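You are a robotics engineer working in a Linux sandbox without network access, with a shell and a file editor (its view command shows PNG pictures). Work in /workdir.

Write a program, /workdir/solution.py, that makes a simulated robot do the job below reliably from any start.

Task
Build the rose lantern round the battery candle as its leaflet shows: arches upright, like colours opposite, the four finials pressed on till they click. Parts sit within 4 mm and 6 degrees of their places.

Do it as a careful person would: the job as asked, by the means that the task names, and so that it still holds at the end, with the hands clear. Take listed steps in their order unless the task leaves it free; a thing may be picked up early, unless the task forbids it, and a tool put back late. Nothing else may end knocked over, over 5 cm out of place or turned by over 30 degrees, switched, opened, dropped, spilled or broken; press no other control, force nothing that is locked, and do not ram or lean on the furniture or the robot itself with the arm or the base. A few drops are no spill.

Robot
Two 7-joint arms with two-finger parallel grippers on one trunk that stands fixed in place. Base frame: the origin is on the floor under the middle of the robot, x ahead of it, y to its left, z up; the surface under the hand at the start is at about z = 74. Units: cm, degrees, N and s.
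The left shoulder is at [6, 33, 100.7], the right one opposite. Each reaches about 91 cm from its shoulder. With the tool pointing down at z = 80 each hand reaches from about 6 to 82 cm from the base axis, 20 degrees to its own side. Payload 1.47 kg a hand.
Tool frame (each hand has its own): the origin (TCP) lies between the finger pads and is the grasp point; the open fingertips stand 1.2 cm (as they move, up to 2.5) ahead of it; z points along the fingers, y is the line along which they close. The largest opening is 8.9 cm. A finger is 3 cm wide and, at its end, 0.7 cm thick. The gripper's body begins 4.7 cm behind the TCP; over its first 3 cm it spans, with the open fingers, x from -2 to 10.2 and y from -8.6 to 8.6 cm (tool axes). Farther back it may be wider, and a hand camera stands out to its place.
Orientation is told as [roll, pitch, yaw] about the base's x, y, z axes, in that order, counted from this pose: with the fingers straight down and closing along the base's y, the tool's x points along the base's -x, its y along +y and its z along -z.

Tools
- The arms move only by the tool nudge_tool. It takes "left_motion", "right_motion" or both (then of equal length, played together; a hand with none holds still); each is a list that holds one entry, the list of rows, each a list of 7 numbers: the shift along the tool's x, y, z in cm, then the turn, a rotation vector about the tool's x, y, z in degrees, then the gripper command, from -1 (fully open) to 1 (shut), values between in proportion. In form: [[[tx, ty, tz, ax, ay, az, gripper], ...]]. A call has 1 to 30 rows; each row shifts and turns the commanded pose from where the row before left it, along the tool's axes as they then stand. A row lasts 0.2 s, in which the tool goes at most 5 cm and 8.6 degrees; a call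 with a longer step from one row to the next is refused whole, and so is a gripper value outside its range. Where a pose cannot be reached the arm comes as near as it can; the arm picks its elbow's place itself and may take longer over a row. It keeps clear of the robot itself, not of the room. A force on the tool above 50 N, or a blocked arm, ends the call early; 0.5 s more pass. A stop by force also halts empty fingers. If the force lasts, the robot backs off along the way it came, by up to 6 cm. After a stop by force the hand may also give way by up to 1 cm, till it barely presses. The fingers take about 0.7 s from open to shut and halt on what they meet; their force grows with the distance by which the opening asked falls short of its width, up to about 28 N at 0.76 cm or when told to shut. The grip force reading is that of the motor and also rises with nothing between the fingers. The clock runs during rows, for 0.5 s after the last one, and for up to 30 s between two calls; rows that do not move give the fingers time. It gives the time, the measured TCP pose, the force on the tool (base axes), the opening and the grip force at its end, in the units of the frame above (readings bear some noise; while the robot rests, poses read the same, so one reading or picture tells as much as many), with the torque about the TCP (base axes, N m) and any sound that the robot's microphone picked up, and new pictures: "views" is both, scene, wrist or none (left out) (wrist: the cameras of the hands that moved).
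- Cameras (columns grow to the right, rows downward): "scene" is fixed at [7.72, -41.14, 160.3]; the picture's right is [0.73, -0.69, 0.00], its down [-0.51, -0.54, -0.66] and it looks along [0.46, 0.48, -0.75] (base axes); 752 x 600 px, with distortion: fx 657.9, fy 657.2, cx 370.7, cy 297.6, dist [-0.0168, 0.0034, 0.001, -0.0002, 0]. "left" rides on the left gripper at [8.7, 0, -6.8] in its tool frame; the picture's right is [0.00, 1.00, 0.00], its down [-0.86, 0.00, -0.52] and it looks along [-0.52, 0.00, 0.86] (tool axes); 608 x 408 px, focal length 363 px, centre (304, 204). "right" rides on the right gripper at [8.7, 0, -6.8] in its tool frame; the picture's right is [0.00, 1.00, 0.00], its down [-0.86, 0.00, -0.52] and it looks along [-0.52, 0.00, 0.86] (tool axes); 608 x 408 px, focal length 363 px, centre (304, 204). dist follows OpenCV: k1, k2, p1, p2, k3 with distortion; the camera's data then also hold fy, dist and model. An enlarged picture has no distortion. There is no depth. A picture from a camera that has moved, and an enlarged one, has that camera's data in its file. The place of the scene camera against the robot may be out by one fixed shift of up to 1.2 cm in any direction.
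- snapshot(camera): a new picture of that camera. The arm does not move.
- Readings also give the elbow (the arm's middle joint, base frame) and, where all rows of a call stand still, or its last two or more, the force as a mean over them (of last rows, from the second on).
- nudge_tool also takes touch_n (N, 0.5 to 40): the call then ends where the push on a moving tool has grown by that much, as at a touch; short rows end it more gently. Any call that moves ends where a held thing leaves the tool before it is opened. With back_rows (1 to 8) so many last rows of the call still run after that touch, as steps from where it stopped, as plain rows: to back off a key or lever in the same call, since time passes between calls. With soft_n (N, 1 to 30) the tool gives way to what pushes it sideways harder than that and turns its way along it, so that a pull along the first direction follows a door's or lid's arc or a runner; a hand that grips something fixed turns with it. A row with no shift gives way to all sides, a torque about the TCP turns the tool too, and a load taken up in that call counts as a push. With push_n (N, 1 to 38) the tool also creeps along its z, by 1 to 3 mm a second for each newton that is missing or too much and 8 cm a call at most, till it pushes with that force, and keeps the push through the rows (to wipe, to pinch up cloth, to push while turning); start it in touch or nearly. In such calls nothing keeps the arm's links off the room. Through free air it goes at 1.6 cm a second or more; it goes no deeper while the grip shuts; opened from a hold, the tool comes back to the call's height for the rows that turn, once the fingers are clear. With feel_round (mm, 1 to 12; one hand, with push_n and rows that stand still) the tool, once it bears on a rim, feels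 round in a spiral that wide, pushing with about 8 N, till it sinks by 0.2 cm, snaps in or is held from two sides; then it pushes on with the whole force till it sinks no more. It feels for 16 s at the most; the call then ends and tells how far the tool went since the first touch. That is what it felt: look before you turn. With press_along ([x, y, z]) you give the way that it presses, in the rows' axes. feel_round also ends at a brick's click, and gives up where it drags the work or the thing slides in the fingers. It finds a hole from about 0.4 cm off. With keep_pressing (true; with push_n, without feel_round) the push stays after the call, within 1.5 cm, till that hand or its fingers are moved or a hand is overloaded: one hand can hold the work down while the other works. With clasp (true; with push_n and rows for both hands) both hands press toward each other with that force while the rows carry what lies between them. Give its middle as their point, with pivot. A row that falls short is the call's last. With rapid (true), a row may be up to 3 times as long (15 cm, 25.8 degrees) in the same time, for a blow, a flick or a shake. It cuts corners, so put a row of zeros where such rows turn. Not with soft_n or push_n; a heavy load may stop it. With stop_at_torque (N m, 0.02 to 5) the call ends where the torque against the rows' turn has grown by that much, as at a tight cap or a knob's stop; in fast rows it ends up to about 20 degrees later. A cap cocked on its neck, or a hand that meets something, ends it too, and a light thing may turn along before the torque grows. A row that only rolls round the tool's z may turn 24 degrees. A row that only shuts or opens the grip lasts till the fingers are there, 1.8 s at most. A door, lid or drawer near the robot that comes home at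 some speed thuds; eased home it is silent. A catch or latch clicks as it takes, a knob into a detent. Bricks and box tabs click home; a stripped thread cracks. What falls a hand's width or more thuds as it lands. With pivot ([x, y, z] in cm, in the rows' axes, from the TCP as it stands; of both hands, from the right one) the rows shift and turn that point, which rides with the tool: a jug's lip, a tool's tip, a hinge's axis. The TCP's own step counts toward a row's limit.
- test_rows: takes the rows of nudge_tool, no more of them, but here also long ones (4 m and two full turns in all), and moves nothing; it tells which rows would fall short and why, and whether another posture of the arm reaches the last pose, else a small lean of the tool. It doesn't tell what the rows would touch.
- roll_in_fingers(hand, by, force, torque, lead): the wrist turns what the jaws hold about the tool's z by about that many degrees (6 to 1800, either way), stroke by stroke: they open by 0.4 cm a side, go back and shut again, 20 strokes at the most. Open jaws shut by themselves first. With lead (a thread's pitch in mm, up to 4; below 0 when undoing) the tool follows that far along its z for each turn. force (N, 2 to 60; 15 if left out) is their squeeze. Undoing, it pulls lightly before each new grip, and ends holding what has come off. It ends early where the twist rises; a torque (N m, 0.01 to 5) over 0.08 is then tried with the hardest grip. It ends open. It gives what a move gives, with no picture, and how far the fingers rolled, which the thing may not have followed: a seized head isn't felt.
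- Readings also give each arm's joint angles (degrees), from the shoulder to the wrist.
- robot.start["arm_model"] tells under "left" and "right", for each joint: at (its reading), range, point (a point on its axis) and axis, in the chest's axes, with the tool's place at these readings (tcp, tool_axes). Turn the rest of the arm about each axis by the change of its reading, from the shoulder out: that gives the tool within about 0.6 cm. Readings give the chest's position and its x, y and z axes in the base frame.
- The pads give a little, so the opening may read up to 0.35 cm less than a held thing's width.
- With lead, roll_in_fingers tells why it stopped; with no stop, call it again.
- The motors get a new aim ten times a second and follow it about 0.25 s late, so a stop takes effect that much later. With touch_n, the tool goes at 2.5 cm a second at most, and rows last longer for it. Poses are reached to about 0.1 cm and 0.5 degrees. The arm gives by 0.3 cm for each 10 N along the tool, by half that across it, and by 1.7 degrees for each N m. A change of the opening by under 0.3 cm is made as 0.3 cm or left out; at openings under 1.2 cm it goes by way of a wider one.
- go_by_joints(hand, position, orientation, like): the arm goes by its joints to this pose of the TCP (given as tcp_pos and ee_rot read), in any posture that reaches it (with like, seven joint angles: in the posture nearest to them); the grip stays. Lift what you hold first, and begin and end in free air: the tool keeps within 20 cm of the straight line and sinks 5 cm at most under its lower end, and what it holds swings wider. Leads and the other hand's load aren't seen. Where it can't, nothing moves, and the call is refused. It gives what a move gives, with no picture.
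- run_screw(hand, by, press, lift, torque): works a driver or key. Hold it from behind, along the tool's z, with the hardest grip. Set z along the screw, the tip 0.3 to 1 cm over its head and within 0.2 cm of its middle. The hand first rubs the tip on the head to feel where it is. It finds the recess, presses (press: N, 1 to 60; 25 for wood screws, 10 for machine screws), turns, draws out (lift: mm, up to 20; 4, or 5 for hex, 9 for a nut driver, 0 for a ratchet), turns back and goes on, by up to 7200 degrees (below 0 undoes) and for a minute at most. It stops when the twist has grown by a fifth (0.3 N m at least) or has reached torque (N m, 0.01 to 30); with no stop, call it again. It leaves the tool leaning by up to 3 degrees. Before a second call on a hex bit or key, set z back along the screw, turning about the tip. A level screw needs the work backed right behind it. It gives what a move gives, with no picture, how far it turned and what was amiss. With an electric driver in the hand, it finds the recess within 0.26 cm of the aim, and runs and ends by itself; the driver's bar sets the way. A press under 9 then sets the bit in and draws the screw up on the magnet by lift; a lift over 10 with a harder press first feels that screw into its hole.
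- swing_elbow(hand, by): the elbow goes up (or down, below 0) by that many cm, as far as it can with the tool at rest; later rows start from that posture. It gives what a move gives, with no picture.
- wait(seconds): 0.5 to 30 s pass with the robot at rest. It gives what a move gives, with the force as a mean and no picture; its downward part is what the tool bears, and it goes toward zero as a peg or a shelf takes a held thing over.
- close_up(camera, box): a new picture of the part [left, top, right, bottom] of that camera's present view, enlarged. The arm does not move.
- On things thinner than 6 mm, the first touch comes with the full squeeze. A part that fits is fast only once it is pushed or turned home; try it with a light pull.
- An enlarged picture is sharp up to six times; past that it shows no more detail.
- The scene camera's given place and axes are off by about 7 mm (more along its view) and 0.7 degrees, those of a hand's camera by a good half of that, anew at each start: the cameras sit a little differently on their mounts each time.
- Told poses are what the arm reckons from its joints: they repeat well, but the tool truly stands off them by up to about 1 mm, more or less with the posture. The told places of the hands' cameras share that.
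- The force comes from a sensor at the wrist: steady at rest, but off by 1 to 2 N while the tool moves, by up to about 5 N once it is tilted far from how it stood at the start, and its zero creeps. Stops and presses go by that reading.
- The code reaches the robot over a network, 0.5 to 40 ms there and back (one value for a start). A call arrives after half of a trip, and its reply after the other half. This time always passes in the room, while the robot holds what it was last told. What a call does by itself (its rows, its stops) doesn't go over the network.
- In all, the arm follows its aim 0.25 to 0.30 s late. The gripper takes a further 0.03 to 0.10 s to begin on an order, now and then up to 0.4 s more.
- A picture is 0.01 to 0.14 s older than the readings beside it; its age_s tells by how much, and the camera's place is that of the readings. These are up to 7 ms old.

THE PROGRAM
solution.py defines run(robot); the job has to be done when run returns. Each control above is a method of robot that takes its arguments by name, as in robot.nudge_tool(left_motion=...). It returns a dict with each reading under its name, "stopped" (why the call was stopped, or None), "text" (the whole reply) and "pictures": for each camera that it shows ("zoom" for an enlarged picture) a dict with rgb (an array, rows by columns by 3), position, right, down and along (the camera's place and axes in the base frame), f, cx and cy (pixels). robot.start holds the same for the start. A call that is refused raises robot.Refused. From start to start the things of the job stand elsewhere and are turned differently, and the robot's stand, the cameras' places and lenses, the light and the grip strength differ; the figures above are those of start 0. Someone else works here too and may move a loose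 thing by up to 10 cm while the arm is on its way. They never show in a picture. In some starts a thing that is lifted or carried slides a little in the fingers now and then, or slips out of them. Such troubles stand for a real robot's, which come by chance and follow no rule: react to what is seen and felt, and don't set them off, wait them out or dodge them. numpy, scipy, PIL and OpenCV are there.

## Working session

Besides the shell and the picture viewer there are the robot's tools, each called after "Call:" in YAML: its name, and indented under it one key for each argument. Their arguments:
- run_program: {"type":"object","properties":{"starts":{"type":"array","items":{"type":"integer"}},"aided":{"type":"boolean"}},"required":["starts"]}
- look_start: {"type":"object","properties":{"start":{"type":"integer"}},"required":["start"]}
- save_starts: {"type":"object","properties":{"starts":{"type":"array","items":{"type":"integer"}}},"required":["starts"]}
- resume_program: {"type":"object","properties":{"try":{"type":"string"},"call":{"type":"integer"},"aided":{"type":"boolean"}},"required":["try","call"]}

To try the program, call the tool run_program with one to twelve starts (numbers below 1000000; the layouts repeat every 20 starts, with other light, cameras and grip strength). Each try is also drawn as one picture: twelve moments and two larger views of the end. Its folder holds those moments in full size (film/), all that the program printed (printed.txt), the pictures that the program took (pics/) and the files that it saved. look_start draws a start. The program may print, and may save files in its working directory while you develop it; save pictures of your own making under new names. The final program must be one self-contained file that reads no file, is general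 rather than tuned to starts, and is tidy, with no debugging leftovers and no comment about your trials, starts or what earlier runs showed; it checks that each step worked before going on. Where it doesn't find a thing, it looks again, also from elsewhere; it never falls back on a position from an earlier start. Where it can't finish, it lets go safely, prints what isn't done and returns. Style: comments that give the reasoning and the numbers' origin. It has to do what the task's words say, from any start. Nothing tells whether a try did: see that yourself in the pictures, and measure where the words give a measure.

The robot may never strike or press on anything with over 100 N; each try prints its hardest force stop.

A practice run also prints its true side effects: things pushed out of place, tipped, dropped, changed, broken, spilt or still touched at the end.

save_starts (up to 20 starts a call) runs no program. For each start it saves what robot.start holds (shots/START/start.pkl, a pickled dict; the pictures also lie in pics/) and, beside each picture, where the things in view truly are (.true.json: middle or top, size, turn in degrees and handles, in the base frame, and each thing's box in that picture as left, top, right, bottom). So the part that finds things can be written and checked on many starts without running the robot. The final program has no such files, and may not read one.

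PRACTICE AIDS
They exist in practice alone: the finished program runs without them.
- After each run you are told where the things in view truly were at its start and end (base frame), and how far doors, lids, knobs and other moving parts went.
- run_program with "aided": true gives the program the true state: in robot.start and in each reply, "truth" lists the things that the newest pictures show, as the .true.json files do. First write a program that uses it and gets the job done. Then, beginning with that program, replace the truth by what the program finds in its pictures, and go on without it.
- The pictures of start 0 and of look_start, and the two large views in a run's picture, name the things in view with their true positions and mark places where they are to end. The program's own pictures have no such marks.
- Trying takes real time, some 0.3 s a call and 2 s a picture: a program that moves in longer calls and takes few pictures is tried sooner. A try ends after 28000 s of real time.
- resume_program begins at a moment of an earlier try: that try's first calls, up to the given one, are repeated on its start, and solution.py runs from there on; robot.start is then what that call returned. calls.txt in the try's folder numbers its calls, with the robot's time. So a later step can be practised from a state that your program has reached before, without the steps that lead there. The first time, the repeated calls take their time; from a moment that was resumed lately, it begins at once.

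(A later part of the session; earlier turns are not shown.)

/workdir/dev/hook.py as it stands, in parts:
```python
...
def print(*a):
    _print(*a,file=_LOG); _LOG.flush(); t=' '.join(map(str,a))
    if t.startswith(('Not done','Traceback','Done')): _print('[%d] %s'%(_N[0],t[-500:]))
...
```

View /workdir/tmp/a.png

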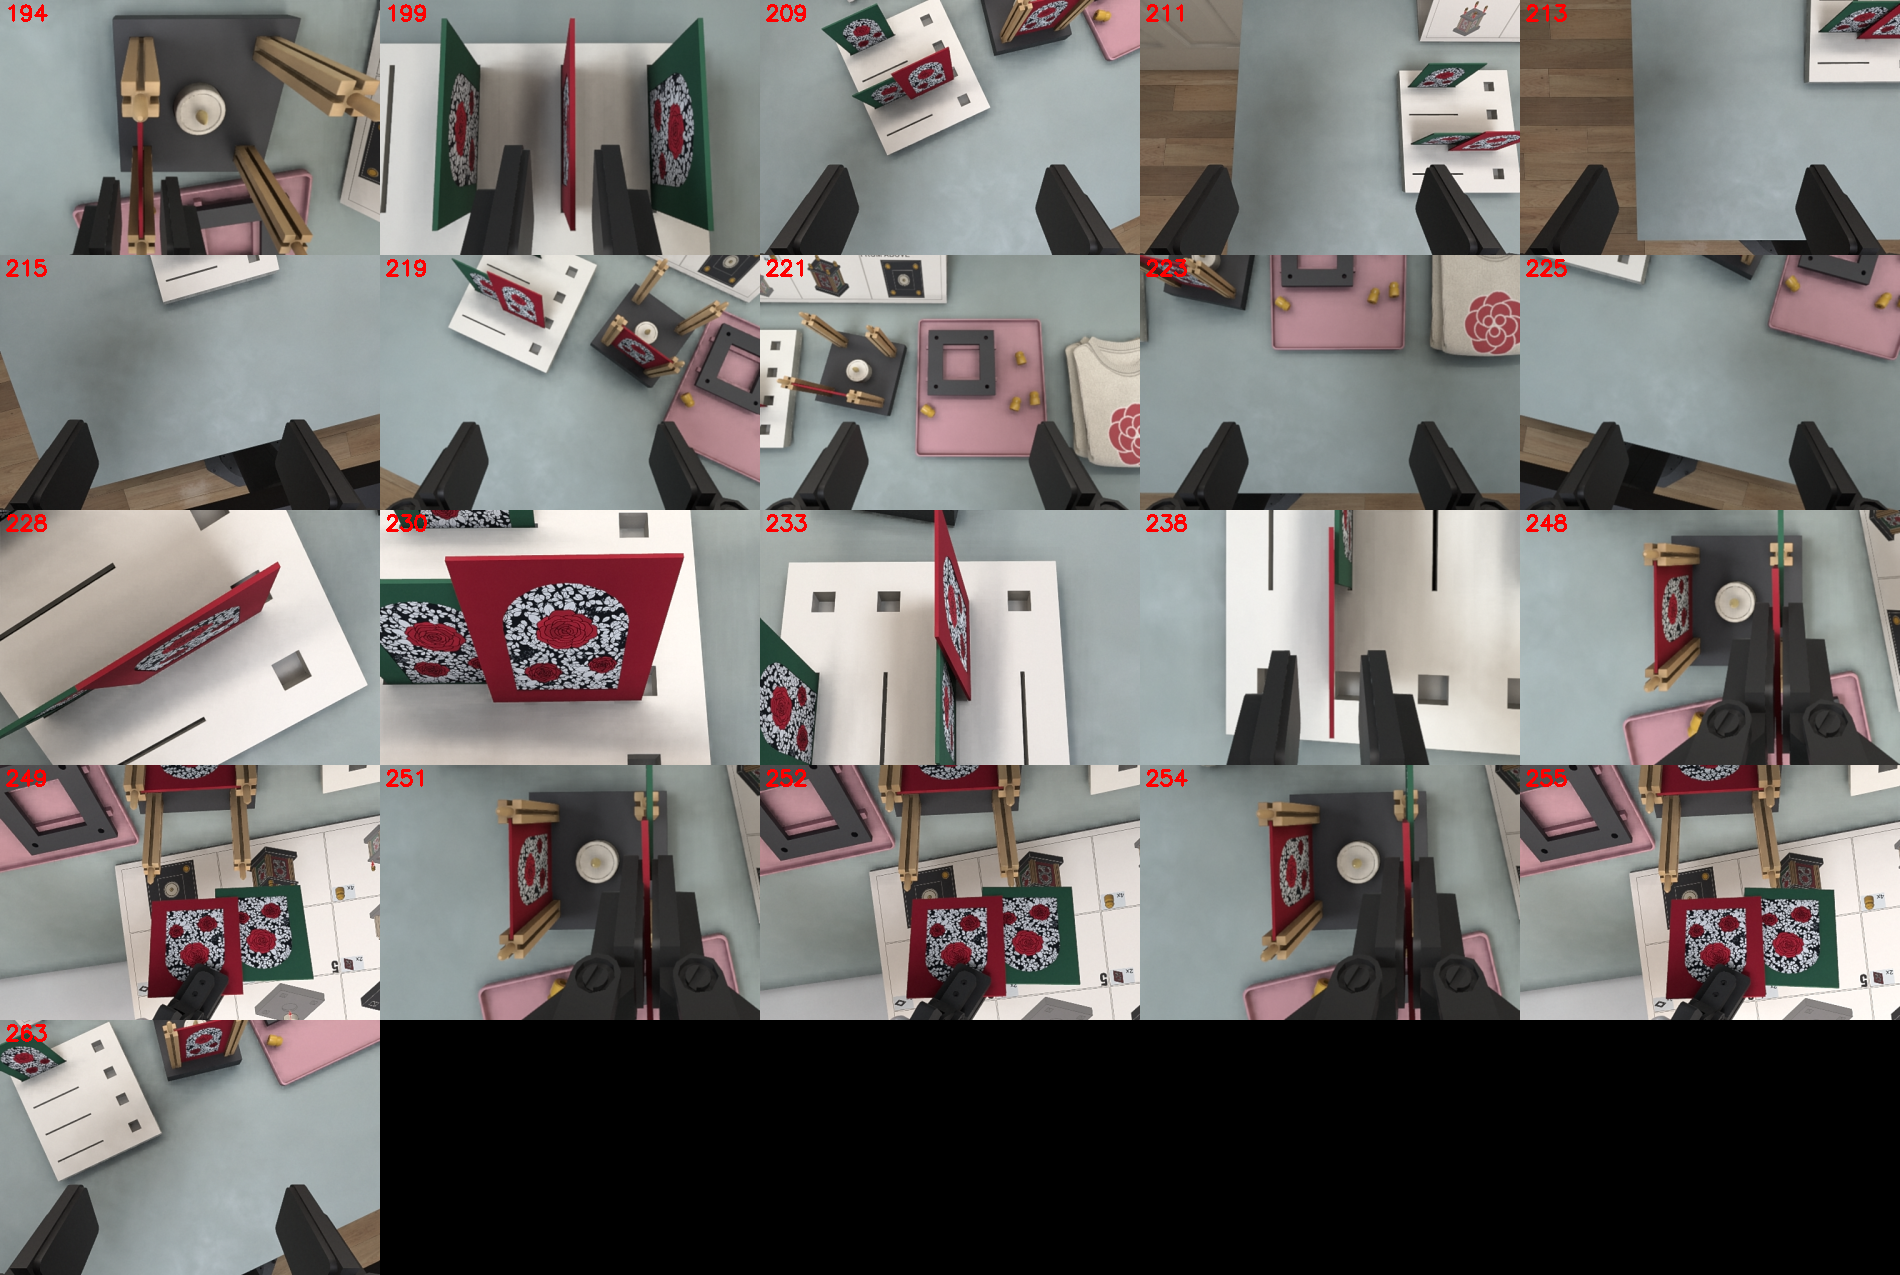

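```bash
cd /workdir; cp solution.py final_v42.py; cat > solution.py <<'E'
def run(robot):
    print(robot.start["text"][:1500])
    for cam in ("right", "left", "scene"):
        robot.snapshot(camera=cam)
E
```

```text
(no output)
```

Call:
resume_program:
  try: "042_start309"
  call: 257

```text
start 309: the program ran to its end; ended at 526 s after 3 calls; force stops 0; side effects: lamp panel1 is still touched; lamp panel2 is still touched; picture: runs/043_start309/film.png
truly, at the start (base frame, cm): lantern plinth middle [70.1, -14.0, 75.2], turned 78.0 degrees; grooved post middle [60.0, 2.0, 81.3], turned -90.0 degrees; red window panel middle [60.2, 12.0, 79.5], turned -90.0 degrees; grooved post middle [65.0, 2.0, 81.3], turned -90.0 degrees; green window panel middle [65.2, 12.0, 79.5], turned -90.0 degrees; grooved post middle [70.0, 2.0, 81.3], turned -90.0 degrees; red window panel middle [70.2, 12.0, 79.5], turned -90.0 degrees; grooved post middle [75.0, 2.0, 81.3], turned -90.0 degrees; green window panel middle [75.2, 12.0, 79.5], turned -90.0 degrees; lantern crown middle [72.0, -31.8, 75.6], turned -90.0 degrees; battery candle middle [78.3, -44.6, 76.3], turned -146.0 degrees; finial middle [63.4, -26.1, 75.2], turned -125.0 degrees; finial middle [73.0, -42.8, 75.2], turned 15.0 degrees; finial middle [65.6, -45.0, 75.2], turned 46.0 degrees; finial middle [64.5, -41.6, 75.2], turned 26.0 degrees; panel rack middle [67.5, 8.0, 75.0], turned -90.0 degrees
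truly, at the end (base frame, cm): lantern plinth middle [70.0, -14.0, 75.2], turned 78.0 degrees; grooved post middle [73.6, -19.3, 81.5], turned -102.0 degrees; red window panel middle [65.6, -13.0, 81.3], turned -102.0 degrees; grooved post middle [64.7, -17.4, 81.5], turned -102.0 degrees; green window panel middle [76.2, -8.6, 96.3], turned -103.0 degrees; grooved post middle [75.3, -10.5, 81.5], turned -102.0 degrees; red window panel middle [74.6, -14.9, 96.9], turned -102.0 degrees; grooved post middle [66.5, -8.6, 81.5], turned -102.0 degrees; green window panel middle [75.2, 12.0, 79.5], turned -90.0 degrees; lantern crown middle [72.0, -31.8, 75.6], turned -90.0 degrees; battery candle middle [70.0, -13.9, 77.8], turned -128.0 degrees; finial middle [63.2, -26.0, 75.2], turned 144.0 degrees; finial middle [73.0, -42.6, 75.2], turned 105.0 degrees; finial middle [65.6, -44.7, 75.2], turned 92.0 degrees; finial middle [64.6, -41.4, 75.2], turned 71.0 degrees; lantern leaflet middle [93.8, -8.1, 87.3], turned -90.0 degrees
time_s: 526.2
left_tcp_pos: [52.34, -9.17, 114.75]
left_ee_rot: [0.0, -31.1, -14.9]
left_ft_force: [0.1, 1.0, -0.4]
left_moment: [-0.13, 0.0, -0.07]
left_gripper_width: 8.89
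left_finger_force: 0.1
left_joint angles: [43.7, 9.4, 4.1, 86.7, -19.9, 58.6, -140.7]
left_elbow: [12.91, 25.91, 128.81]
right_tcp_pos: [74.64, -14.63, 101.95]
right_ee_rot: [1.0, 30.5, -102.5]
right_ft_force: [-0.5, -0.4, -0.3]
right_moment: [0.08, -0.08, -0.05]
right_gripper_width: 0.35
right_finger_force: 28.0
right_joint angles: [4.1, 41.6, 4.3, 56.2, 26.7, 72.2, -76.2]
right_elbow: [29.29, -30.9, 119.1]
right joints allow a turn about the tool's z of: [260.0, -110.0]
chest position: [0.01, 0.0, 100.7]
chest axes: [[1.0, 0.0, 0.0], [0.0, 1.0, 0.0], [0.0, 0.0, 1.0]]
```

Call:
resume_program:
  try: "042_start309"
  call: 256

```text
start 309: the program ran to its end; ended at 525 s after 3 calls; force stops 0; side effects: lamp panel1 is still touched; lamp panel2 is still touched; picture: runs/044_start309/film.png
truly, at the start (base frame, cm): lantern plinth middle [70.1, -14.0, 75.2], turned 78.0 degrees; grooved post middle [60.0, 2.0, 81.3], turned -90.0 degrees; red window panel middle [60.2, 12.0, 79.5], turned -90.0 degrees; grooved post middle [65.0, 2.0, 81.3], turned -90.0 degrees; green window panel middle [65.2, 12.0, 79.5], turned -90.0 degrees; grooved post middle [70.0, 2.0, 81.3], turned -90.0 degrees; red window panel middle [70.2, 12.0, 79.5], turned -90.0 degrees; grooved post middle [75.0, 2.0, 81.3], turned -90.0 degrees; green window panel middle [75.2, 12.0, 79.5], turned -90.0 degrees; lantern crown middle [72.0, -31.8, 75.6], turned -90.0 degrees; battery candle middle [78.3, -44.6, 76.3], turned -146.0 degrees; finial middle [63.4, -26.1, 75.2], turned -125.0 degrees; finial middle [73.0, -42.8, 75.2], turned 15.0 degrees; finial middle [65.6, -45.0, 75.2], turned 46.0 degrees; finial middle [64.5, -41.6, 75.2], turned 26.0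 degrees; panel rack middle [67.5, 8.0, 75.0], turned -90.0 degrees
truly, at the end (base frame, cm): lantern plinth middle [70.0, -14.0, 75.2], turned 78.0 degrees; grooved post middle [73.6, -19.3, 81.5], turned -102.0 degrees; red window panel middle [65.6, -13.0, 81.3], turned -102.0 degrees; grooved post middle [64.7, -17.4, 81.5], turned -102.0 degrees; green window panel middle [76.1, -8.6, 93.4], turned -103.0 degrees; grooved post middle [75.5, -10.2, 81.5], turned -102.0 degrees; red window panel middle [74.5, -15.0, 94.0], turned -102.0 degrees; grooved post middle [66.5, -8.6, 81.5], turned -102.0 degrees; green window panel middle [75.2, 12.0, 79.5], turned -90.0 degrees; lantern crown middle [72.0, -31.8, 75.6], turned -90.0 degrees; battery candle middle [70.0, -13.9, 77.8], turned -128.0 degrees; finial middle [63.2, -26.0, 75.2], turned 144.0 degrees; finial middle [73.0, -42.6, 75.2], turned 105.0 degrees; finial middle [65.6, -44.7, 75.2], turned 92.0 degrees; finial middle [64.6, -41.4, 75.2], turned 71.0 degrees; lantern leaflet middle [93.8, -8.1, 87.3], turned -90.0 degrees
time_s: 524.4
left_tcp_pos: [52.34, -9.16, 114.76]
left_ee_rot: [0.0, -31.1, -14.9]
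left_ft_force: [0.1, 1.1, -0.4]
left_moment: [-0.14, -0.01, -0.08]
left_gripper_width: 8.89
left_finger_force: 0.1
left_joint angles: [43.7, 9.4, 4.1, 86.7, -19.9, 58.6, -140.7]
left_elbow: [12.91, 25.91, 128.81]
right_tcp_pos: [74.61, -14.72, 99.1]
right_ee_rot: [1.0, 30.4, -102.6]
right_ft_force: [-0.5, -1.0, 1.6]
right_moment: [-0.04, -0.02, -0.04]
right_gripper_width: 0.35
right_finger_force: 28.0
right_joint angles: [4.2, 41.1, 4.2, 61.5, 27.5, 67.9, -78.4]
right_elbow: [29.09, -30.9, 119.3]
right joints allow a turn about the tool's z of: [260.0, -100.0]
chest position: [0.01, 0.0, 100.7]
chest axes: [[1.0, 0.0, 0.0], [0.0, 1.0, 0.0], [0.0, 0.0, 1.0]]
stopped in row 1 (right hand): the held thing left the tool; the commanded pose is now the measured one
```

```bash
cd /workdir; cp final_v42.py solution.py; cat src/e_grips.py; grep -h "left the" runs/0[2-4]*/log.txt | cut -c1-200 | head -40; cat dev/mk.py; cat dev/hook.py 2>/dev/null | head -120; ls dev
```

```text
# ---------------------------------------------------------------- grips

def wary_balls(opening):
    """Only the fingers may come really close to things."""
    balls = hand_balls(opening)
    balls[:, 3] += 0.6 * (balls[:, 2] < -3.5)
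    return balls


SHUT_HAND = wary_balls(0)


class Grip:
    """A way to hold a part: the tool's pose in its frame, the width held, the air at each finger, and the cost."""

    def __init__(self, pose, width, spare, cost):
        self.pose, self.width, self.cost = pose, width, cost
        self.opening = width + 2 * spare
        self.balls = wary_balls(self.opening)
        # Fingers on a panel's edges would meet the pins, so the panel slides the last of the way down its grooves.
        self.by_edges = width == PANEL_WIDE
        self.short = 4.6 * self.by_edges


def high_grip(at, tilt, width, cost):
    """The middle of the pads, 0.8 cm ahead of the TCP, on a point. Tilting buys reach and costs view."""
    R = tool_axes(0, tilt)
    return Grip(Pose(at - 0.8 * R[:, 2], R), width, 0.8, cost + (tilt / 32) ** 2)


def low_grip(at, tilt, width, yaw=0, frame=Pose(0 * Z), spare=0.8, cost=None):
    """The pads' lowest edge or corner on a point. A pad is 3.2 cm wide, its corners are rounded by 0.45."""
    R = tool_axes(yaw, tilt)
    corner = np.array([-1.15 if tilt >= 0 else 1.15, 0, finger_tip(width + 2 * spare) - 0.45])
    aside = turn(Z, yaw) @ X * -corner[0] * max(1 - abs(tilt) / 42, 0)    # a pad that lies flat is centred
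    cost = (tilt / 32) ** 2 if cost is None else cost
    return Grip(frame @ Pose(at + 0.45 * Z + aside - R @ corner, R), width, spare, cost)


def make_grips():
    """Grips for standing parts, for raising lying ones, and for carrying those to where they can be raised."""
    standing = {
        # Above the recess's rim or, next to the tray's wall, above that.
        CANDLE: [low_grip(z * Z, tilt, CANDLE_WIDE, cost=z + (tilt / 32) ** 2)
                 for tilt in (0, 20, 35) for z in (0.7, 1.1)],
        # A deep grip leaves the part more room to slide in; a shallow one keeps the hand off its neighbours.
        POST: [high_grip((POST_SHOULDER - deep) * Z, tilt, POST_WIDE, 2.5 - deep)
               for tilt in (0, 15, 27, 36) for deep in (2.5, 1.5)],
        # A tilted hand holds a panel toward its camera's side, to stay off the post behind it.
        RED: [high_grip(np.array([-tilt / 45, 0, PANEL_HIGH - deep]), tilt, PANEL_THICK, 2 - deep)
              for tilt in (0, 18, 30, 40) for deep in (2, 0.7)],
        CROWN: [low_grip(np.array([0, s * (6 - CROWN_BAR / 2), 0.05]), tilt, CROWN_BAR)
                for tilt in (0, 15, 30) for s in (-1, 1)],
        FINIAL: [low_grip(0.55 * Z, tilt, FINIAL_WIDE) for tilt in (0, 16, 30, 42)]}

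    def on_side(shape, along, up, tilt, yaw=0, spare=0.8, cost=None, across=0):
        """Measured from the ground under the lying part's middle."""
        width = PANEL_WIDE if shape in PANELS else FINIAL_LONG if yaw % 180 else shape.grip
        ground = lying(shape, Pose(0 * Z)).inverse()
        return low_grip(np.array([along, across, up]), tilt, width, yaw, ground, spare, cost)

    # The hand leans over the part's top end and swings by a right angle: the flatter it starts, the steeper it ends.
    swings = ((60, 0, 0), (45, 0, 0.5), (30, 0, 2), (-35, 180, 2))
    raising = {CANDLE: [on_side(CANDLE, 0, 0.3, 60, cost=0)],
               POST: [on_side(POST, along, 0.3, tilt, yaw, cost=cost + abs(along - 3.2) / 3)
                      for tilt, yaw, cost in swings for along in (3.2, 1)],
               RED: [on_side(RED, 3.6, 0, tilt, yaw, 0.44, cost) for tilt, yaw, cost in swings],
               CROWN: [],
               FINIAL: [on_side(FINIAL, 0.25, 0.15, 60, cost=0)]}
    carrying = {CANDLE: [on_side(CANDLE, -0.9, 0.5, tilt, yaw) for tilt in (0, 25, 42) for yaw in (0, 180)],
                POST: [on_side(POST, along, 0.3, tilt, yaw, cost=(tilt / 32) ** 2 + abs(along) / 3)
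                       for along in (-0.5, -4.5, 3.5) for tilt in (0, 25, 45) for yaw in (0, 180)],
                RED: [on_side(RED, along, 0, tilt, yaw, 0.44)
                      for along in (0, -3.3, 3.3) for tilt in (15, 30, 45) for yaw in (0, 180)],
                CROWN: [],
                # By its sides or its ends. Near the tray's wall the fingers open less and stand aside.
                FINIAL: [on_side(FINIAL, x, 0.3, tilt, yaw, spare,
                                 (tilt / 32) ** 2 + (yaw % 180) / 45 + abs(aside) - 2 * spare + 1.6, y)
                         for yaw in (0, 90, 180, 270) for spare in (0.8, 0.45)
                         for tilt, aside in ((0, 0), (0, -0.9), (0, 0.9), (22, 0), (42, 0))
                         for x, y, _ in [aside * turn(Z, yaw)[:, 0]]]}
    carrying[FINIAL].append(on_side(FINIAL, -0.25, 0.15, 60, 180, cost=3))    # it can also come to rest on its head
    return [{**grips, GREEN: grips[RED]} for grips in (standing, raising, carrying)]


STANDING_GRIPS, RAISING_GRIPS, CARRYING_GRIPS = make_grips()


def tool_for(pose, grip):
    """The hand stays level for a part that only leans in its slot: each pad may push it 0.35 cm toward upright."""
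    tool, level = pose @ grip.pose, upright(pose.p, pose.yaw) @ grip.pose
    off = tool.p - level.p
    return level.moved(unit(off) * max(np.linalg.norm(off) - 0.35, 0)) if lean(pose) < LEANING else tool


def backed_off(tool, by):
    return tool @ Pose(-by * Z)


def effort(hand, tools, balls, rise, boxes):
    """What it costs to work at each tool pose, come to it from behind and lift from it (inf: can't be done).

    Costs only rank the choices. They are scaled so that 1 is a mild drawback, such as 5 mm of air or 32 degrees of
    tilt, and 5 a last resort.
    """
    poses = [(tool, backed_off(tool, 4.5), tool.moved(rise * Z)) for tool in tools]
    gap = clearance(carried(balls, [pose for three in poses for pose in three]), boxes).reshape(-1, 3).min(1)
    cost, fitting = np.full(len(tools), np.inf), np.flatnonzero(gap > 0.1)
    if len(fitting):
        q, strain = hand.arm.solve([pose for i in fitting for pose in poses[i]])
        pedestal = (Pose(hand.other.arm.shoulder), np.array([13, 13, 30]))    # with the margin that the robot keeps
        gap = np.minimum(gap[fitting], clearance(hand.arm.balls(q), [*boxes, pedestal]).reshape(-1, 3).min(1) - 1)
        cost[fitting] = (strain + (q[:, 6] / 2.5) ** 2).reshape(-1, 3).max(1) \
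            + np.where(gap > 0.1, 0.5 / np.maximum(gap, 0.1), np.inf)
    for i in fitting:
        # A wrist far over on the other side gets in the other arm's way.
        cost[i] += (max(-hand.sign * backed_off(tools[i], 20).p[1], 0) / 18) ** 2
        cost[i] += 5 * sum(np.linalg.norm(tools[i].p - bad.p) < within and angle_of(tools[i].R.T @ bad.R) < 12
                           for bad, within in hand.shunned)
    return cost
   [255] nudge_tool stopped in row 1 (right hand): the held thing left the tool; the commanded pose is now the measured one 
   [305] nudge_tool stopped in row 1 (right hand): the held thing left the tool; the commanded pose is now the measured one 
   [295] nudge_tool stopped in row 18 (left hand): the held thing left the tool; the commanded pose is now the measured one 
   [322] go_by_joints stopped (left hand): the held thing left the tool; the commanded pose is now the measured one {'heard': 'thud'}
   [113] go_by_joints stopped (left hand): the held thing left the tool; the commanded pose is now the measured one 
   [223] go_by_joints stopped (left hand): the held thing left the tool; the commanded pose is now the measured one {'heard': 'thud'}
   [247] nudge_tool stopped in row 6 (left hand): the held thing left the tool; the commanded pose is now the measured one {'heard': 'thud'}
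   [326] nudge_tool stopped in row 6 (left hand): the held thing left the tool; the commanded pose is now the measured one {'heard': 'thud'}
   [259] go_by_joints stopped (right hand): the held thing left the tool; the commanded pose is now the measured one {'heard': 'thud'}
   [445] go_by_joints stopped (right hand): the held thing left the tool; the commanded pose is now the measured one {'heard': 'thud'}
   [547] go_by_joints stopped (right hand): the held thing left the tool; the commanded pose is now the measured one {'heard': 'thud'}
   [260] nudge_tool stopped in row 4 (left hand): the held thing left the tool; the commanded pose is now the measured one 
   [658] nudge_tool stopped in row 1 (right hand): the held thing left the tool; the commanded pose is now the measured one 
   [257] nudge_tool stopped in row 5 (right hand): the held thing left the tool; the commanded pose is now the measured one 
   [164] go_by_joints stopped (left hand): the held thing left the tool; the commanded pose is now the measured one {'heard': 'thud'}
   [225] go_by_joints stopped (left hand): the held thing left the tool; the commanded pose is now the measured one 
   [119] nudge_tool stopped in row 5 (right hand): the held thing left the tool; the commanded pose is now the measured one 
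   [342] nudge_tool stopped in row 6 (right hand): the held thing left the tool; the commanded pose is now the measured one 
   [79] nudge_tool stopped in row 6 (left hand): the held thing left the tool; the commanded pose is now the measured one {'heard': 'thud'}
   [287] nudge_tool stopped in row 4 (right hand): the held thing left the tool; the commanded pose is now the measured one 
   [251] nudge_tool stopped in row 6 (right hand): the held thing left the tool; the commanded pose is now the measured one 
   [145] go_by_joints stopped (left hand): the held thing left the tool; the commanded pose is now the measured one 
   [209] go_by_joints stopped (left hand): the held thing left the tool; the commanded pose is now the measured one {'heard': 'thud'}
   [206] go_by_joints stopped (left hand): the held thing left the tool; the commanded pose is now the measured one {'heard': 'thud'}
   [139] nudge_tool stopped in row 7 (left hand): the held thing left the tool; the commanded pose is now the measured one {'heard': 'thud'}
   [198] nudge_tool stopped in row 4 (left hand): the held thing left the tool; the commanded pose is now the measured one 
   [248] go_by_joints stopped (left hand): the held thing left the tool; the commanded pose is now the measured one {'heard': 'thud'}
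   [308] go_by_joints stopped (right hand): the held thing left the tool; the commanded pose is now the measured one {'heard': 'thud'}
   [104] go_by_joints stopped (left hand): the held thing left the tool; the commanded pose is now the measured one {'heard': 'thud'}
   [292] nudge_tool stopped in row 1 (left hand): the held thing left the tool; the commanded pose is now the measured one 
   [405] go_by_joints stopped (right hand): the held thing left the tool; the commanded pose is now the measured one 
"""mk.py [final | RUN CALL]: builds solution.py"""
import sys,glob,pickle
s=''.join(open(f).read() for f in sorted(glob.glob('/workdir/src/[a-g]_*.py')))
if sys.argv[1:]!=['final']:
    h=open('/workdir/dev/hook.py').read()
    if len(sys.argv)>2 and sys.argv[1]!='-':
        st=pickle.load(open('/workdir/runs/%s/rec.pkl'%sys.argv[1],'rb'))['states'][int(sys.argv[2])]
        h=h.replace('#STATE','_STATE=_pk.loads(_zl.decompress(_b64.b64decode(%r)))'%st)
    s+=h
    for a in sys.argv[3:]: s+=open(a).read()
else:
    import re; s=re.sub(r'(?m)^ *trace\(.*\)\n','',s)
open('/workdir/solution.py','w').write(s); compile(s,'s','exec')


# ======== DEV ONLY ========
import pickle as _pk, traceback as _tb, base64 as _b64, zlib as _zl, time as _time
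import sys
_N=[0]; _SUM=[]; _LOG=open('log.txt','w'); _print=print
def print(*a):
    _print(*a,file=_LOG); _LOG.flush(); t=' '.join(map(str,a))
    if t.startswith(('Not done','Traceback','Done')): _print('[%d] %s'%(_N[0],t[-500:]))
class _Rec:
    def __init__(s,r):
        s._r=r; s.start=dict(r.start); s.Refused=r.Refused
        if _STATE: s.start['arm_model']=_STATE['arm_model']; _N[0]=_STATE['call']
    def __getattr__(s,n):
        def f(**kw):
            _N[0]+=1
            try: o=getattr(s._r,n)(**kw)
            except s._r.Refused as e:
                print('   [%d] REFUSED'%_N[0],n,e); raise
            if o.get('truth'): _TRUTH[0]=o['truth']
            if n=='test_rows' and 'every row' not in o['text']: print('   [%d] test:'%_N[0],o['text'][:400].split('(',1)[-1][:90].replace('\n',' | '))
            extra={a:b for a,b in o.items() if not a.startswith(('left_','right_','chest','time_s','text','pictures','truth','stopped','every row','left joints','right joints'))}
            if n not in('test_rows','snapshot','close_up') and (o['stopped'] or extra): print("   [%d]"%_N[0],n,(o["stopped"] or "").replace("the force on the tool changed by as much as was asked; the commanded pose now lies on the row's line, as far along as the tool got","TOUCH"),extra or "")
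            return o
        return f
def trace(hand,goal):
    print('   [%d] at'%_N[0],(hand.pose.p-goal.p).round(2),'rot',np.degrees(to_rotvec(hand.pose.R@goal.R.T)).round(1),'F',hand.reading('ft_force'),'w',hand.opening)
_vi=View.__init__
def _vinit(s,*a):
    _vi(s,*a); s.n=_N[0]
View.__init__=_vinit
_fit=fit; _FITS=[]
def _pp(p): return (p.p.copy(),p.R.copy())
def fit(views,freedoms,others=(),**kw):
    parts=[p for f in freedoms for p in f.parts]; before={p:p.pose for p in parts}
    rec=dict(n=_N[0],kw=kw,views=[dict(n=v.n,side=v.hand.side,mount=v.hand.mount.copy(),balance=v.hand.balance,slack=v.slack.copy(),hands=[(_pp(p),h) for p,h in v.hands]) for v in views],
        free=[dict(parts=[(p.name,_pp(p.pose)) for p in f.parts],frame=_pp(f.frame),sigma=f.sigma) for f in freedoms],others=[(p.name,_pp(p.pose)) for p in others if p not in parts])
    out=_fit(views,freedoms,others,**kw)
    if not _QUIET[0] or kw.get('calibrate'):
        _FITS.append(rec)
        print('   [%d] fit'%_N[0],' | '.join('%s %s %s %s'%(f.parts[0].name,'/'.join('%d'%(100*out[p]) for p in f.parts),f.moved[:3].round(2),np.degrees(f.moved[3:]).round(1)) for f in freedoms))
    return out
_QUIET=[0]
def _wrap(cls,name,quiet=False,before=None,after=None):
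    f=getattr(cls,name)
    def g(s,*a,**k):
        if before: before(s,*a)
        _QUIET[0]+=quiet
        try: r=f(s,*a,**k)
        except Trouble as e:
            if not hasattr(e,'said'): e.said=1; print('   [%d] trouble in %s: %s'%(_N[0],name,e))
            raise
        finally: _QUIET[0]-=quiet
        if after: after(s,r,*a)
        return r
    setattr(cls,name,g)
def _ps(p): return '%s%s(%.1f,%.1f,%.1f|%s)'%(p.name.split()[0],'' if p.sure else '?',*p.middle,'%d'%p.pose.yaw if lean(p.pose)<4 else 'L%d h%d'%(lean(p.pose),heading(p.pose.R[:,2])))
def _save(s,*a):
    st=dict(call=_N[0],chest={k:s.robot.start[k] for k in('chest position','chest axes')},arm_model=s.robot.start['arm_model'],hands=[dict(aim=_pp(h.aim),asked=h.asked,mount=h.mount,balance=h.balance) for h in s.hands],scenery=[(_pp(p),h) for p,h in s.scenery],floors=[(_pp(p),h) for p,h in s.floors],rails=[(_pp(p),h) for p,h in s.rails],
      bare=(s.bare*255).astype(np.uint8),plinth=_pp(s.plinth.pose),rack_at=s.rack_at,loose=[(p.name,_pp(p.pose)) for p in s.loose],sure=[p.sure for p in s.loose],mounted=[(p.name,_pp(p.pose),_pp(t)) for p,t in s.mounted.items()])
    if not any(h.load for h in s.hands): _STATES[_N[0]]=_b64.b64encode(_zl.compress(_pk.dumps(st)))
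    print('== [%d] t=%s add %s'%(_N[0],s.reply.get('time_s'),NAMES[a[0]]))
_STATES={}
def _restore(s):
    st=_STATE; by={v:k for k,v in NAMES.items()}
    for h,d in zip(s.hands,st['hands']): h.aim=Pose(*d['aim']); h.asked=d['asked']; h.mount=d['mount']; h.balance=d['balance']; h.calibrated=True
    s.scenery=[(Pose(*p),h) for p,h in st['scenery']]; s.floors=[(Pose(*p),h) for p,h in st['floors']]; s.rails=[(Pose(*p),h) for p,h in st['rails']]; s.bare=st['bare']/np.float32(255)
    s.plinth=Part(PLINTH,Pose(*st['plinth'])); s.rack_at=st['rack_at']; s.loose=[Part(by[n],Pose(*p),u) for (n,p),u in zip(st['loose'],st.get('sure',[n!='finial' for n,_ in st['loose']]))]
    s.mounted={Part(by[n],Pose(*p)):Pose(*t) for n,p,t in st['mounted']}
_wrap(Cell,'find_loose',True)
_wrap(Builder,'survey',after=lambda s,r,*a:print('   [%d] found'%_N[0],_ps(s.plinth),' '.join(_ps(p) for p in s.loose)))
_wrap(Cell,'find_plinth',True)
_wrap(Cell,'calibrate',True,after=lambda s,r,h:print('   mount',h.side,h.mount[:3].round(2),np.degrees(h.mount[3:]).round(2),s.plinth.pose.p.round(2)))
_wrap(Builder,'add',before=_save)
_wrap(Handler,'pick',before=lambda s,h,p,pose,g:print('   pick',h.side,_ps(p),'tool yaw %d tilt %d'%((pose@g.pose).yaw,np.degrees(np.arcsin((pose@g.pose).R[2,0]))),[k+str(G[p.shape].index(g)) for k,G in (('S',STANDING_GRIPS),('R',RAISING_GRIPS),('C',CARRYING_GRIPS)) if g in G[p.shape]][0]))
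_wrap(Handler,'mount'); _wrap(Handler,'set_down'); _wrap(Builder,'fetch')
_wrap(Handler,'count_in',before=lambda s,p,seat:print('   mounted',p.name,((s.plinth.pose@seat).inverse()@p.pose).p.round(2),'lean %.1f'%lean(p.pose)))
_wrap(Handler,'drag',before=lambda s,p,w:print('   [%d] DRAG'%_N[0],_ps(p),w.round(1))); _wrap(Handler,'push',before=lambda s,p,w:print('   [%d] PUSH'%_N[0],_ps(p),w[0].round(1))); _wrap(Handler,'poise',after=lambda s,r,*a:print('   poised',r[0].side,r[1].p.round(1),'yaw %d tilt %d'%(r[1].yaw,np.degrees(np.arcsin(r[1].R[2,0]))),r[2].round(1))); _wrap(Handler,'press_top',before=lambda s,p:print('   [%d] PRESSTOP'%_N[0],_ps(p)))
_TRUTH=[[]]
def _true(p):
    T=[t for t in _TRUTH[0] if all(w in t['name'] for w in p.name.split()) and 'centre' in t and 'rack' not in t['name']]
    if not T: return ''
    t=min(T,key=lambda t:np.linalg.norm(t['centre']-p.middle)); return 'true err %s tilt %s'%((p.middle-t['centre']).round(2),t.get('tilt'))
_wrap(Handler,'examine',after=lambda s,r,p:print('   [%d] examined'%_N[0],_ps(p),_true(p)))
_STRAYS=[]
_fs=Cell.find_stray
def _find_stray(s,views,shape,near=None,guesses=()):
    _STRAYS.append(dict(n=_N[0],shape=NAMES[shape],near=near,guesses=[_pp(g) for g in guesses],truth=_TRUTH[0],plinth=_pp(s.plinth.pose),mounted=[(p.name,_pp(t)) for p,t in s.mounted.items()],loose=[(p.name,_pp(p.pose)) for p in s.loose],scenery=[(_pp(p),h) for p,h in s.scenery],floors=[(_pp(p),h) for p,h in s.floors],
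        views=[dict(n=v.n,side=v.hand.side,mount=v.hand.mount.copy(),balance=v.hand.balance,slack=v.slack.copy(),hands=[(_pp(p),h) for p,h in v.hands]) for v in views]))
    _QUIET[0]+=1; _MER.clear()
    try: r=_fs(s,views,shape,near,guesses)
    finally: _QUIET[0]-=1
    print('   [%d] stray'%_N[0],NAMES[shape],r and _ps(r),' '.join('%d+%d'%(100*a,100*b) for a,b in _MER),r and _true(r) or ''); return r
Cell.find_stray=_find_stray
_MER=[]; _ver=Cell.verified; _mer=Evidence.merit
def _verified(s,*a): r=_ver(s,*a); _MER.append([r,None]); return r
def _merit(s,p):
    r=_mer(s,p)
    if _MER and _MER[-1][1] is None: _MER[-1][1]=r
    return r
Cell.verified=_verified; Evidence.merit=_merit
def _post(h,r,g,*a):
    q=np.degrees(h.arm.solve([g])[0][0]); d=h.reading('joint angles')
    if np.abs(q-d).max()>25: print('   [%d] posture'%_N[0],h.side,g.p.round(),d.round(),'plan',q.round())
_wrap(Hand,'travel',after=_post)
_FAILS=[]
_trv=Hand.travel
def _travel(h,goal):
    try: return _trv(h,goal)
    except Dropped: raise
    except Trouble as e:
        print('   noway',h.side,h.aim.p.round(1),'->',goal.p.round(1),'yaw %d tilt %d'%(goal.yaw,np.degrees(np.arcsin(goal.R[2,0]))),h.reading('joint angles').round(),np.degrees(h.arm.solve([goal])[0][0]).round())
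        _FAILS.append(dict(n=_N[0],side=h.side,aim=_pp(h.aim),goal=_pp(goal),reply={k:v for k,v in h.cell.reply.items() if k!='pictures'},boxes=[(_pp(p),b) for p,b in h.cell.obstacles()],balls=h.balls(),start={k:v for k,v in h.robot.start.items() if k!='pictures'}))
        raise
Hand.travel=_travel
_STATE=None
#STATE
_prep=Builder.survey
if _STATE: Builder.survey=lambda s,r: _prep(s,r) if r else _restore(s)
_run=run
cal.py
cal2.py
data.py
drop.py
ed.py
fp.py
hook.py
kin.py
last.py
lg.py
lib0.py
m1.py
m2.py
m3.py
m4.py
mc.py
mk.py
mont.py
mot.py
nc.py
off.py
p203.py
p203b.py
pics.py
plan.py
rep.py
showlog.py
sq.py
st.py
stray.py
sub.py
sum.py
vis0.py
```

```bash
cd /workdir; cat src/c_shapes.py | sed -n 1,219p
```

```text
# ---------------------------------------------------------------- the parts

class Shape:
    """A kind of part: the edges and turned profiles that show in pictures, and the boxes that it fills."""

    def __init__(self, colour, grip, turns):
        self.colour, self.grip = colour, grip       # grip: its width between the fingers
        self.turns = np.arange(0, 360, turns)       # turns about its z that leave it alike
        self.lines, self.brims, self.lathes, self.boxes, self.solid = np.zeros((0, 6)), [], [], [], []
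        self.spots = []    # (colour, weight, points): where it has that colour or, with a weight below 0, hasn't

    def line(self, a, b, step=0.4, faces=None):
        """With the normals of two faces, a line shows only as part of the outline; with one, when that is in view."""
        way = np.subtract(b, a, dtype=float)
        length = np.linalg.norm(way)
        u = np.linspace(0.1, length - 0.1, max(2, int(length / step) + 1))[:, None]    # corners are left out
        line = np.hstack([a + u * unit(way), 0 * u + unit(way)])
        if faces:
            self.brims.append((line, faces))
        else:
            self.lines = np.vstack([self.lines, line])

    def square(self, middle, half, step=0.4):
        corners = middle + CORNERS * half / 4.5
        for a, b in zip(corners, np.roll(corners, 1, 0)):
            self.line(a, b, step)

    def ring(self, middle, radius, count):
        a = np.arange(count) * 2 * np.pi / count
        out = np.c_[np.cos(a), np.sin(a), 0 * a]
        self.lines = np.vstack([self.lines, np.hstack([middle + radius * out, np.cross(Z, out)])])

    def box(self, low, high, solid=True):
        """Only solid boxes hide things; the others merely bound something round."""
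        self.boxes.append((Pose(np.add(low, high) / 2), np.subtract(high, low) / 2))
        if solid:
            self.solid.append(self.boxes[-1])

    def edges(self, eye):
        """Points and directions [n, 6] of the edges and outlines as seen from there (own frame)."""
        found = [self.lines]
        for line, faces in self.brims:
            facing = np.dot(faces, unit(eye - line[0, :3]))
            if facing[0] > 0.3 if len(faces) == 1 else facing.prod() < 0:
                found.append(line)
        a = np.arange(40) * 2 * np.pi / 40
        round_ = np.c_[np.cos(a), np.sin(a), 0 * a]
        for profile in self.lathes:    # (radius, height) from the bottom up
            normals = unit(np.diff(profile, axis=0)[:, ::-1] * [1, -1])
            for p, q, n in zip(profile, profile[1:], normals):
                # A cone's outline lies where its normal is square to the line of sight.
                sight = eye - p[1] * Z
                c = (n[0] * p[0] - n[1] * sight[2]) / (n[0] * np.hypot(*sight[:2]) + 1e-9)
                count = int(np.linalg.norm(q - p) / 0.14)
                for side in (-1, 1) if abs(c) < 1 and count else ():
                    out = turn(Z, heading(sight) + side * np.degrees(np.arccos(c)))[:, 0]
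                    r, z = (p + (q - p) * (np.arange(count)[:, None] + 0.5) / count).T
                    way = unit((q - p)[0] * out + (q - p)[1] * Z)
                    found.append(np.hstack([np.outer(r, out) + np.outer(z, Z), np.tile(way, (count, 1))]))
            for p, n, m in zip(profile[1:], normals, normals[1:]):
                # A convex rim is an outline where one of its faces turns away; a sharp one shows anyway.
                points = p[0] * round_ + p[1] * Z
                facing = [((k[0] * round_ + k[1] * Z) * (eye - points)).sum(1) > 0 for k in (n, m)]
                shown = facing[0] | facing[1] if n @ m < 0.3 else facing[0] ^ facing[1]
                if n[0] * m[1] > n[1] * m[0]:
                    found.append(np.hstack([points, np.cross(Z, round_)])[shown])
        return np.vstack(found)

    def corners(self):
        return np.vstack([pose.at(SIGNS * half) for pose, half in self.boxes])

    def middle(self):
        return (self.corners().min(0) + self.corners().max(0)) / 2

    def balls_at(self, pose):
        balls = []
        for box, half in self.boxes:
            radius = min(half.min(), 0.9)
            spans = [np.linspace(radius - h, h - radius, int(np.ceil((h - radius) / 0.6)) + 1) for h in half]
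            balls += [[*(pose @ box).at(p), radius] for p in itertools.product(*spans)]
        return np.array(balls)


def circle(radius, step=15):
    return np.array([turn(Z, a)[:, 0] * radius for a in range(0, 360, step)])


def grid(xs, ys, zs):
    return np.array(list(itertools.product(xs, ys, zs)), float)


def make_shapes():
    """Origins lie in the middle of the underside (the plinth's in its top), z up, y along the grip."""
    plinth = Shape("dark", 13, 90)
    plinth.box([-6.5, -6.5, -PLINTH_HIGH], [6.5, 6.5, 0])
    plinth.square(0 * Z, 6.5)
    plinth.square(-PLINTH_HIGH * Z, 6.5, 0.8)
    plinth.ring(0 * Z, 2.01, 24)

    crown = Shape("dark", CROWN_BAR, 90)
    for z in (0, CROWN_THICK):
        crown.square(z * Z, 6, 0.4 if z else 0.8)
        crown.square(z * Z, 6 - CROWN_BAR, 0.4 if z else 0.8)
    for s in (-1, 1):
        middle = s * (6 - CROWN_BAR / 2)
        crown.box([middle - CROWN_BAR / 2, -6, 0], [middle + CROWN_BAR / 2, 6, CROWN_THICK])
        crown.box([-6, middle - CROWN_BAR / 2, 0], [6, middle + CROWN_BAR / 2, CROWN_THICK])
    for corner in CORNERS:
        plinth.square(corner, 0.835, 0.3)
        for z in (0, CROWN_THICK):
            crown.ring(corner + z * Z, 0.38, 12)
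    spots = grid(*[(-5.6, -3.7, -1.8, 0, 1.8, 3.7, 5.6)] * 2, [CROWN_THICK / 2])
    window = np.abs(spots).max(1) < 3
    crown.spots = [("dark", 1, spots[~window]), ("dark", -1, spots[window])]

    post, h = Shape("wood", POST_WIDE, 90), POST_WIDE / 2
    post.box([-h, -h, 0], [h, h, POST_SHOULDER])
    post.box([-0.32, -0.32, POST_SHOULDER], [0.32, 0.32, POST_LONG], solid=False)
    post.square(0.08 * Z, h, 0.15)
    post.lathes.append(np.array([(0.32, POST_SHOULDER), (0.32, POST_LONG - 0.4), (0.11, POST_LONG), (0, POST_LONG)]))
    post.spots = [("wood", 1, grid((-0.6, 0.6), (-0.6, 0.6), np.linspace(0.2, POST_SHOULDER - 0.2, 8))),
                  ("wood", 2, grid([0], [0], (12.2, 12.6, 13)))]
    for R in (turn(Z, a) for a in post.turns):
        post.line(R @ [h, h, 0.1], R @ [h, h, POST_SHOULDER], 0.5)
        for s in (-1, 1):    # the groove's lips, and the shoulder beside them
            post.line(R @ [h, s * 0.18, POST_FOOT], R @ [h, s * 0.18, POST_SHOULDER], 1.0)
            post.line(R @ [h, s * 0.18, POST_SHOULDER], R @ [h, s * h, POST_SHOULDER], 0.2)

    panels, w, t = [Shape("red", PANEL_THICK, 180), Shape("green", PANEL_THICK, 180)], PANEL_WIDE / 2, PANEL_THICK / 2
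    for panel in panels:
        panel.box([-w, -t, 0], [w, t, PANEL_HIGH])
        corners = np.array([[-w, 0, 0], [w, 0, 0], [w, 0, PANEL_HIGH], [-w, 0, PANEL_HIGH]])
        for (a, b), face in itertools.product(zip(corners, np.roll(corners, 1, 0)), (Y, -Y)):
            panel.line(a + t * face, b + t * face, 0.3, (face, np.cross(unit(b - a), Y)))
        # The window is 5.2 cm wide and starts 1.25 cm up; its round arch is centred 6.15 cm up, by the big rose.
        window = np.vstack([circle(2.6, 30)[:7, [0, 2, 1]] + 6.15 * Z, [[-2.6, 0, 1.25], [2.6, 0, 1.25]]])
        for (a, b), face in itertools.product(zip(window, np.roll(window, 1, 0)), (Y, -Y)):
            panel.line(a + t * face, b + t * face, 0.7, (face,))
        spots = grid((-3.7, -3, -2.1, -0.7, 0.7, 2.1, 3, 3.7), [0], (0.3, 0.9, 1.7, 3, 4.4, 5.7, 7, 8.3, 9.1, 9.6))
        arch = np.hypot(spots[:, 0], np.maximum(spots[:, 2] - 6.15, 0))
        glass = (arch < 2.6) & (spots[:, 2] > 1.25)
        panel.spots = [(panel.colour, 1, spots[~glass]), ("red", 1, grid((-0.6, 0.6), [0], (5.4, 6.6))),
                       (panel.colour, -0.6, spots[glass & (np.linalg.norm(spots - 6 * Z, axis=1) > 1.5)])]

    candle, r = Shape("wax", CANDLE_WIDE, 30), CANDLE_WIDE / 2
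    candle.box([-r, -r, 0], [r, r, CANDLE_BODY], solid=False)
    candle.box([-0.4, -0.4, CANDLE_BODY], [0.4, 0.4, CANDLE_HIGH])    # the flame
    candle.solid += [(upright(CANDLE_BODY / 2 * Z, a), np.array([0.9 * r, 0.38 * r, CANDLE_BODY / 2]))
                     for a in range(0, 180, 45)]
    candle.lathes.append(np.array([(0, 0), (r - 0.1, 0), (r, 0.1), (r, CANDLE_BODY - 0.1), (r - 0.1, CANDLE_BODY),
                                   (0, CANDLE_BODY)]))
    candle.ring(CANDLE_BODY * Z, 1.6, 28)
    candle.spots = [("pale", 1, np.vstack([circle(r - 0.2, 30) + z * Z for z in (0.2, CANDLE_BODY - 0.2)])),
                    ("brass", 2, grid([0], [0], (2.6, 3, 3.4)))]

    finial, r = Shape("brass", FINIAL_WIDE, 30), FINIAL_WIDE / 2
    finial.box([-r, -r, 0], [r, r, FINIAL_LONG], solid=False)
    finial.solid.append((Pose(Z), np.array([0.5, 0.5, 1.0])))
    finial.lathes.append(np.array([(0, 0), (0.75, 0), (r, 0.1), (r, 1.1), (0.7, 1.4), (r, 1.8), (0.6, 2.3),
                                   (0, FINIAL_LONG)]))
    finial.ring(0 * Z, 0.33, 12)    # the bore
    finial.spots = [("gold", 1, np.vstack([circle(0.7, 60) + z * Z for z in (0.15, 1, 1.8)] + [2.3 * Z]))]
    return plinth, candle, post, *panels, crown, finial


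PLINTH, CANDLE, POST, RED, GREEN, CROWN, FINIAL = make_shapes()
PANELS, RACKED, ROUND = (RED, GREEN), (POST, RED, GREEN), (CANDLE, FINIAL)
NAMES = {PLINTH: "plinth", CANDLE: "candle", POST: "post", RED: "red panel", GREEN: "green panel", CROWN: "crown",
         FINIAL: "finial"}
LOOKS = {PLINTH: ["dark"], CANDLE: ["pale", "brass", "gold", "wood"], POST: ["wood", "brass", "gold"], CROWN: ["dark"],
         RED: ["red", "dark", "pale"], GREEN: ["green", "red", "dark", "pale"], FINIAL: ["gold", "brass", "wood"]}


class Part:
    """One part and where it is believed to be. Unless that is sure, it needs a close look before it is touched."""

    def __init__(self, shape, pose, sure=True):
        self.shape, self.pose, self.sure, self.name = shape, pose, sure, NAMES[shape]

    def boxes(self, solid=False):
        return [(self.pose @ box, half) for box, half in (self.shape.solid if solid else self.shape.boxes)]

    def corners(self):
        return self.pose.at(self.shape.corners())

    @property
    def middle(self):
        return self.pose.at(self.shape.middle)


def lean(pose):
    return float(np.degrees(np.arccos(np.clip(pose.R[2, 2], -1, 1))))


def stands(pose):
    return lean(pose) < 35


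def lying(shape, ground):
    """A long part on its side, its middle over the ground pose, pointing along that pose's x."""
    R = turn(Y, 90) @ turn(Z, 90 * (shape in PANELS))
    return ground @ Pose([-shape.middle[2], 0, -(shape.corners() @ R[2]).min()], R)


def alike(shape, pose):
    """The poses in which the part looks the same; a round one on its side keeps the underside that its grips assume."""
    return [pose] if shape in ROUND and not stands(pose) else [pose @ upright(0 * Z, a) for a in shape.turns]


def plainest(shape, pose):
    """Of the poses that look the same, the one nearest to standing or to what `lying` gives."""
    if shape is CROWN:
        return pose if pose.R[2, 2] > 0 else pose @ Pose(CROWN_THICK * Z, turn(X, 180))
    top_side = lying(shape, Pose(0 * Z)).R[2]
    poses = [pose @ upright(0 * Z, a) for a in (range(360) if shape in ROUND else shape.turns)]
    return pose if stands(pose) else max(poses, key=lambda pose: pose.R[2] @ top_side)
```

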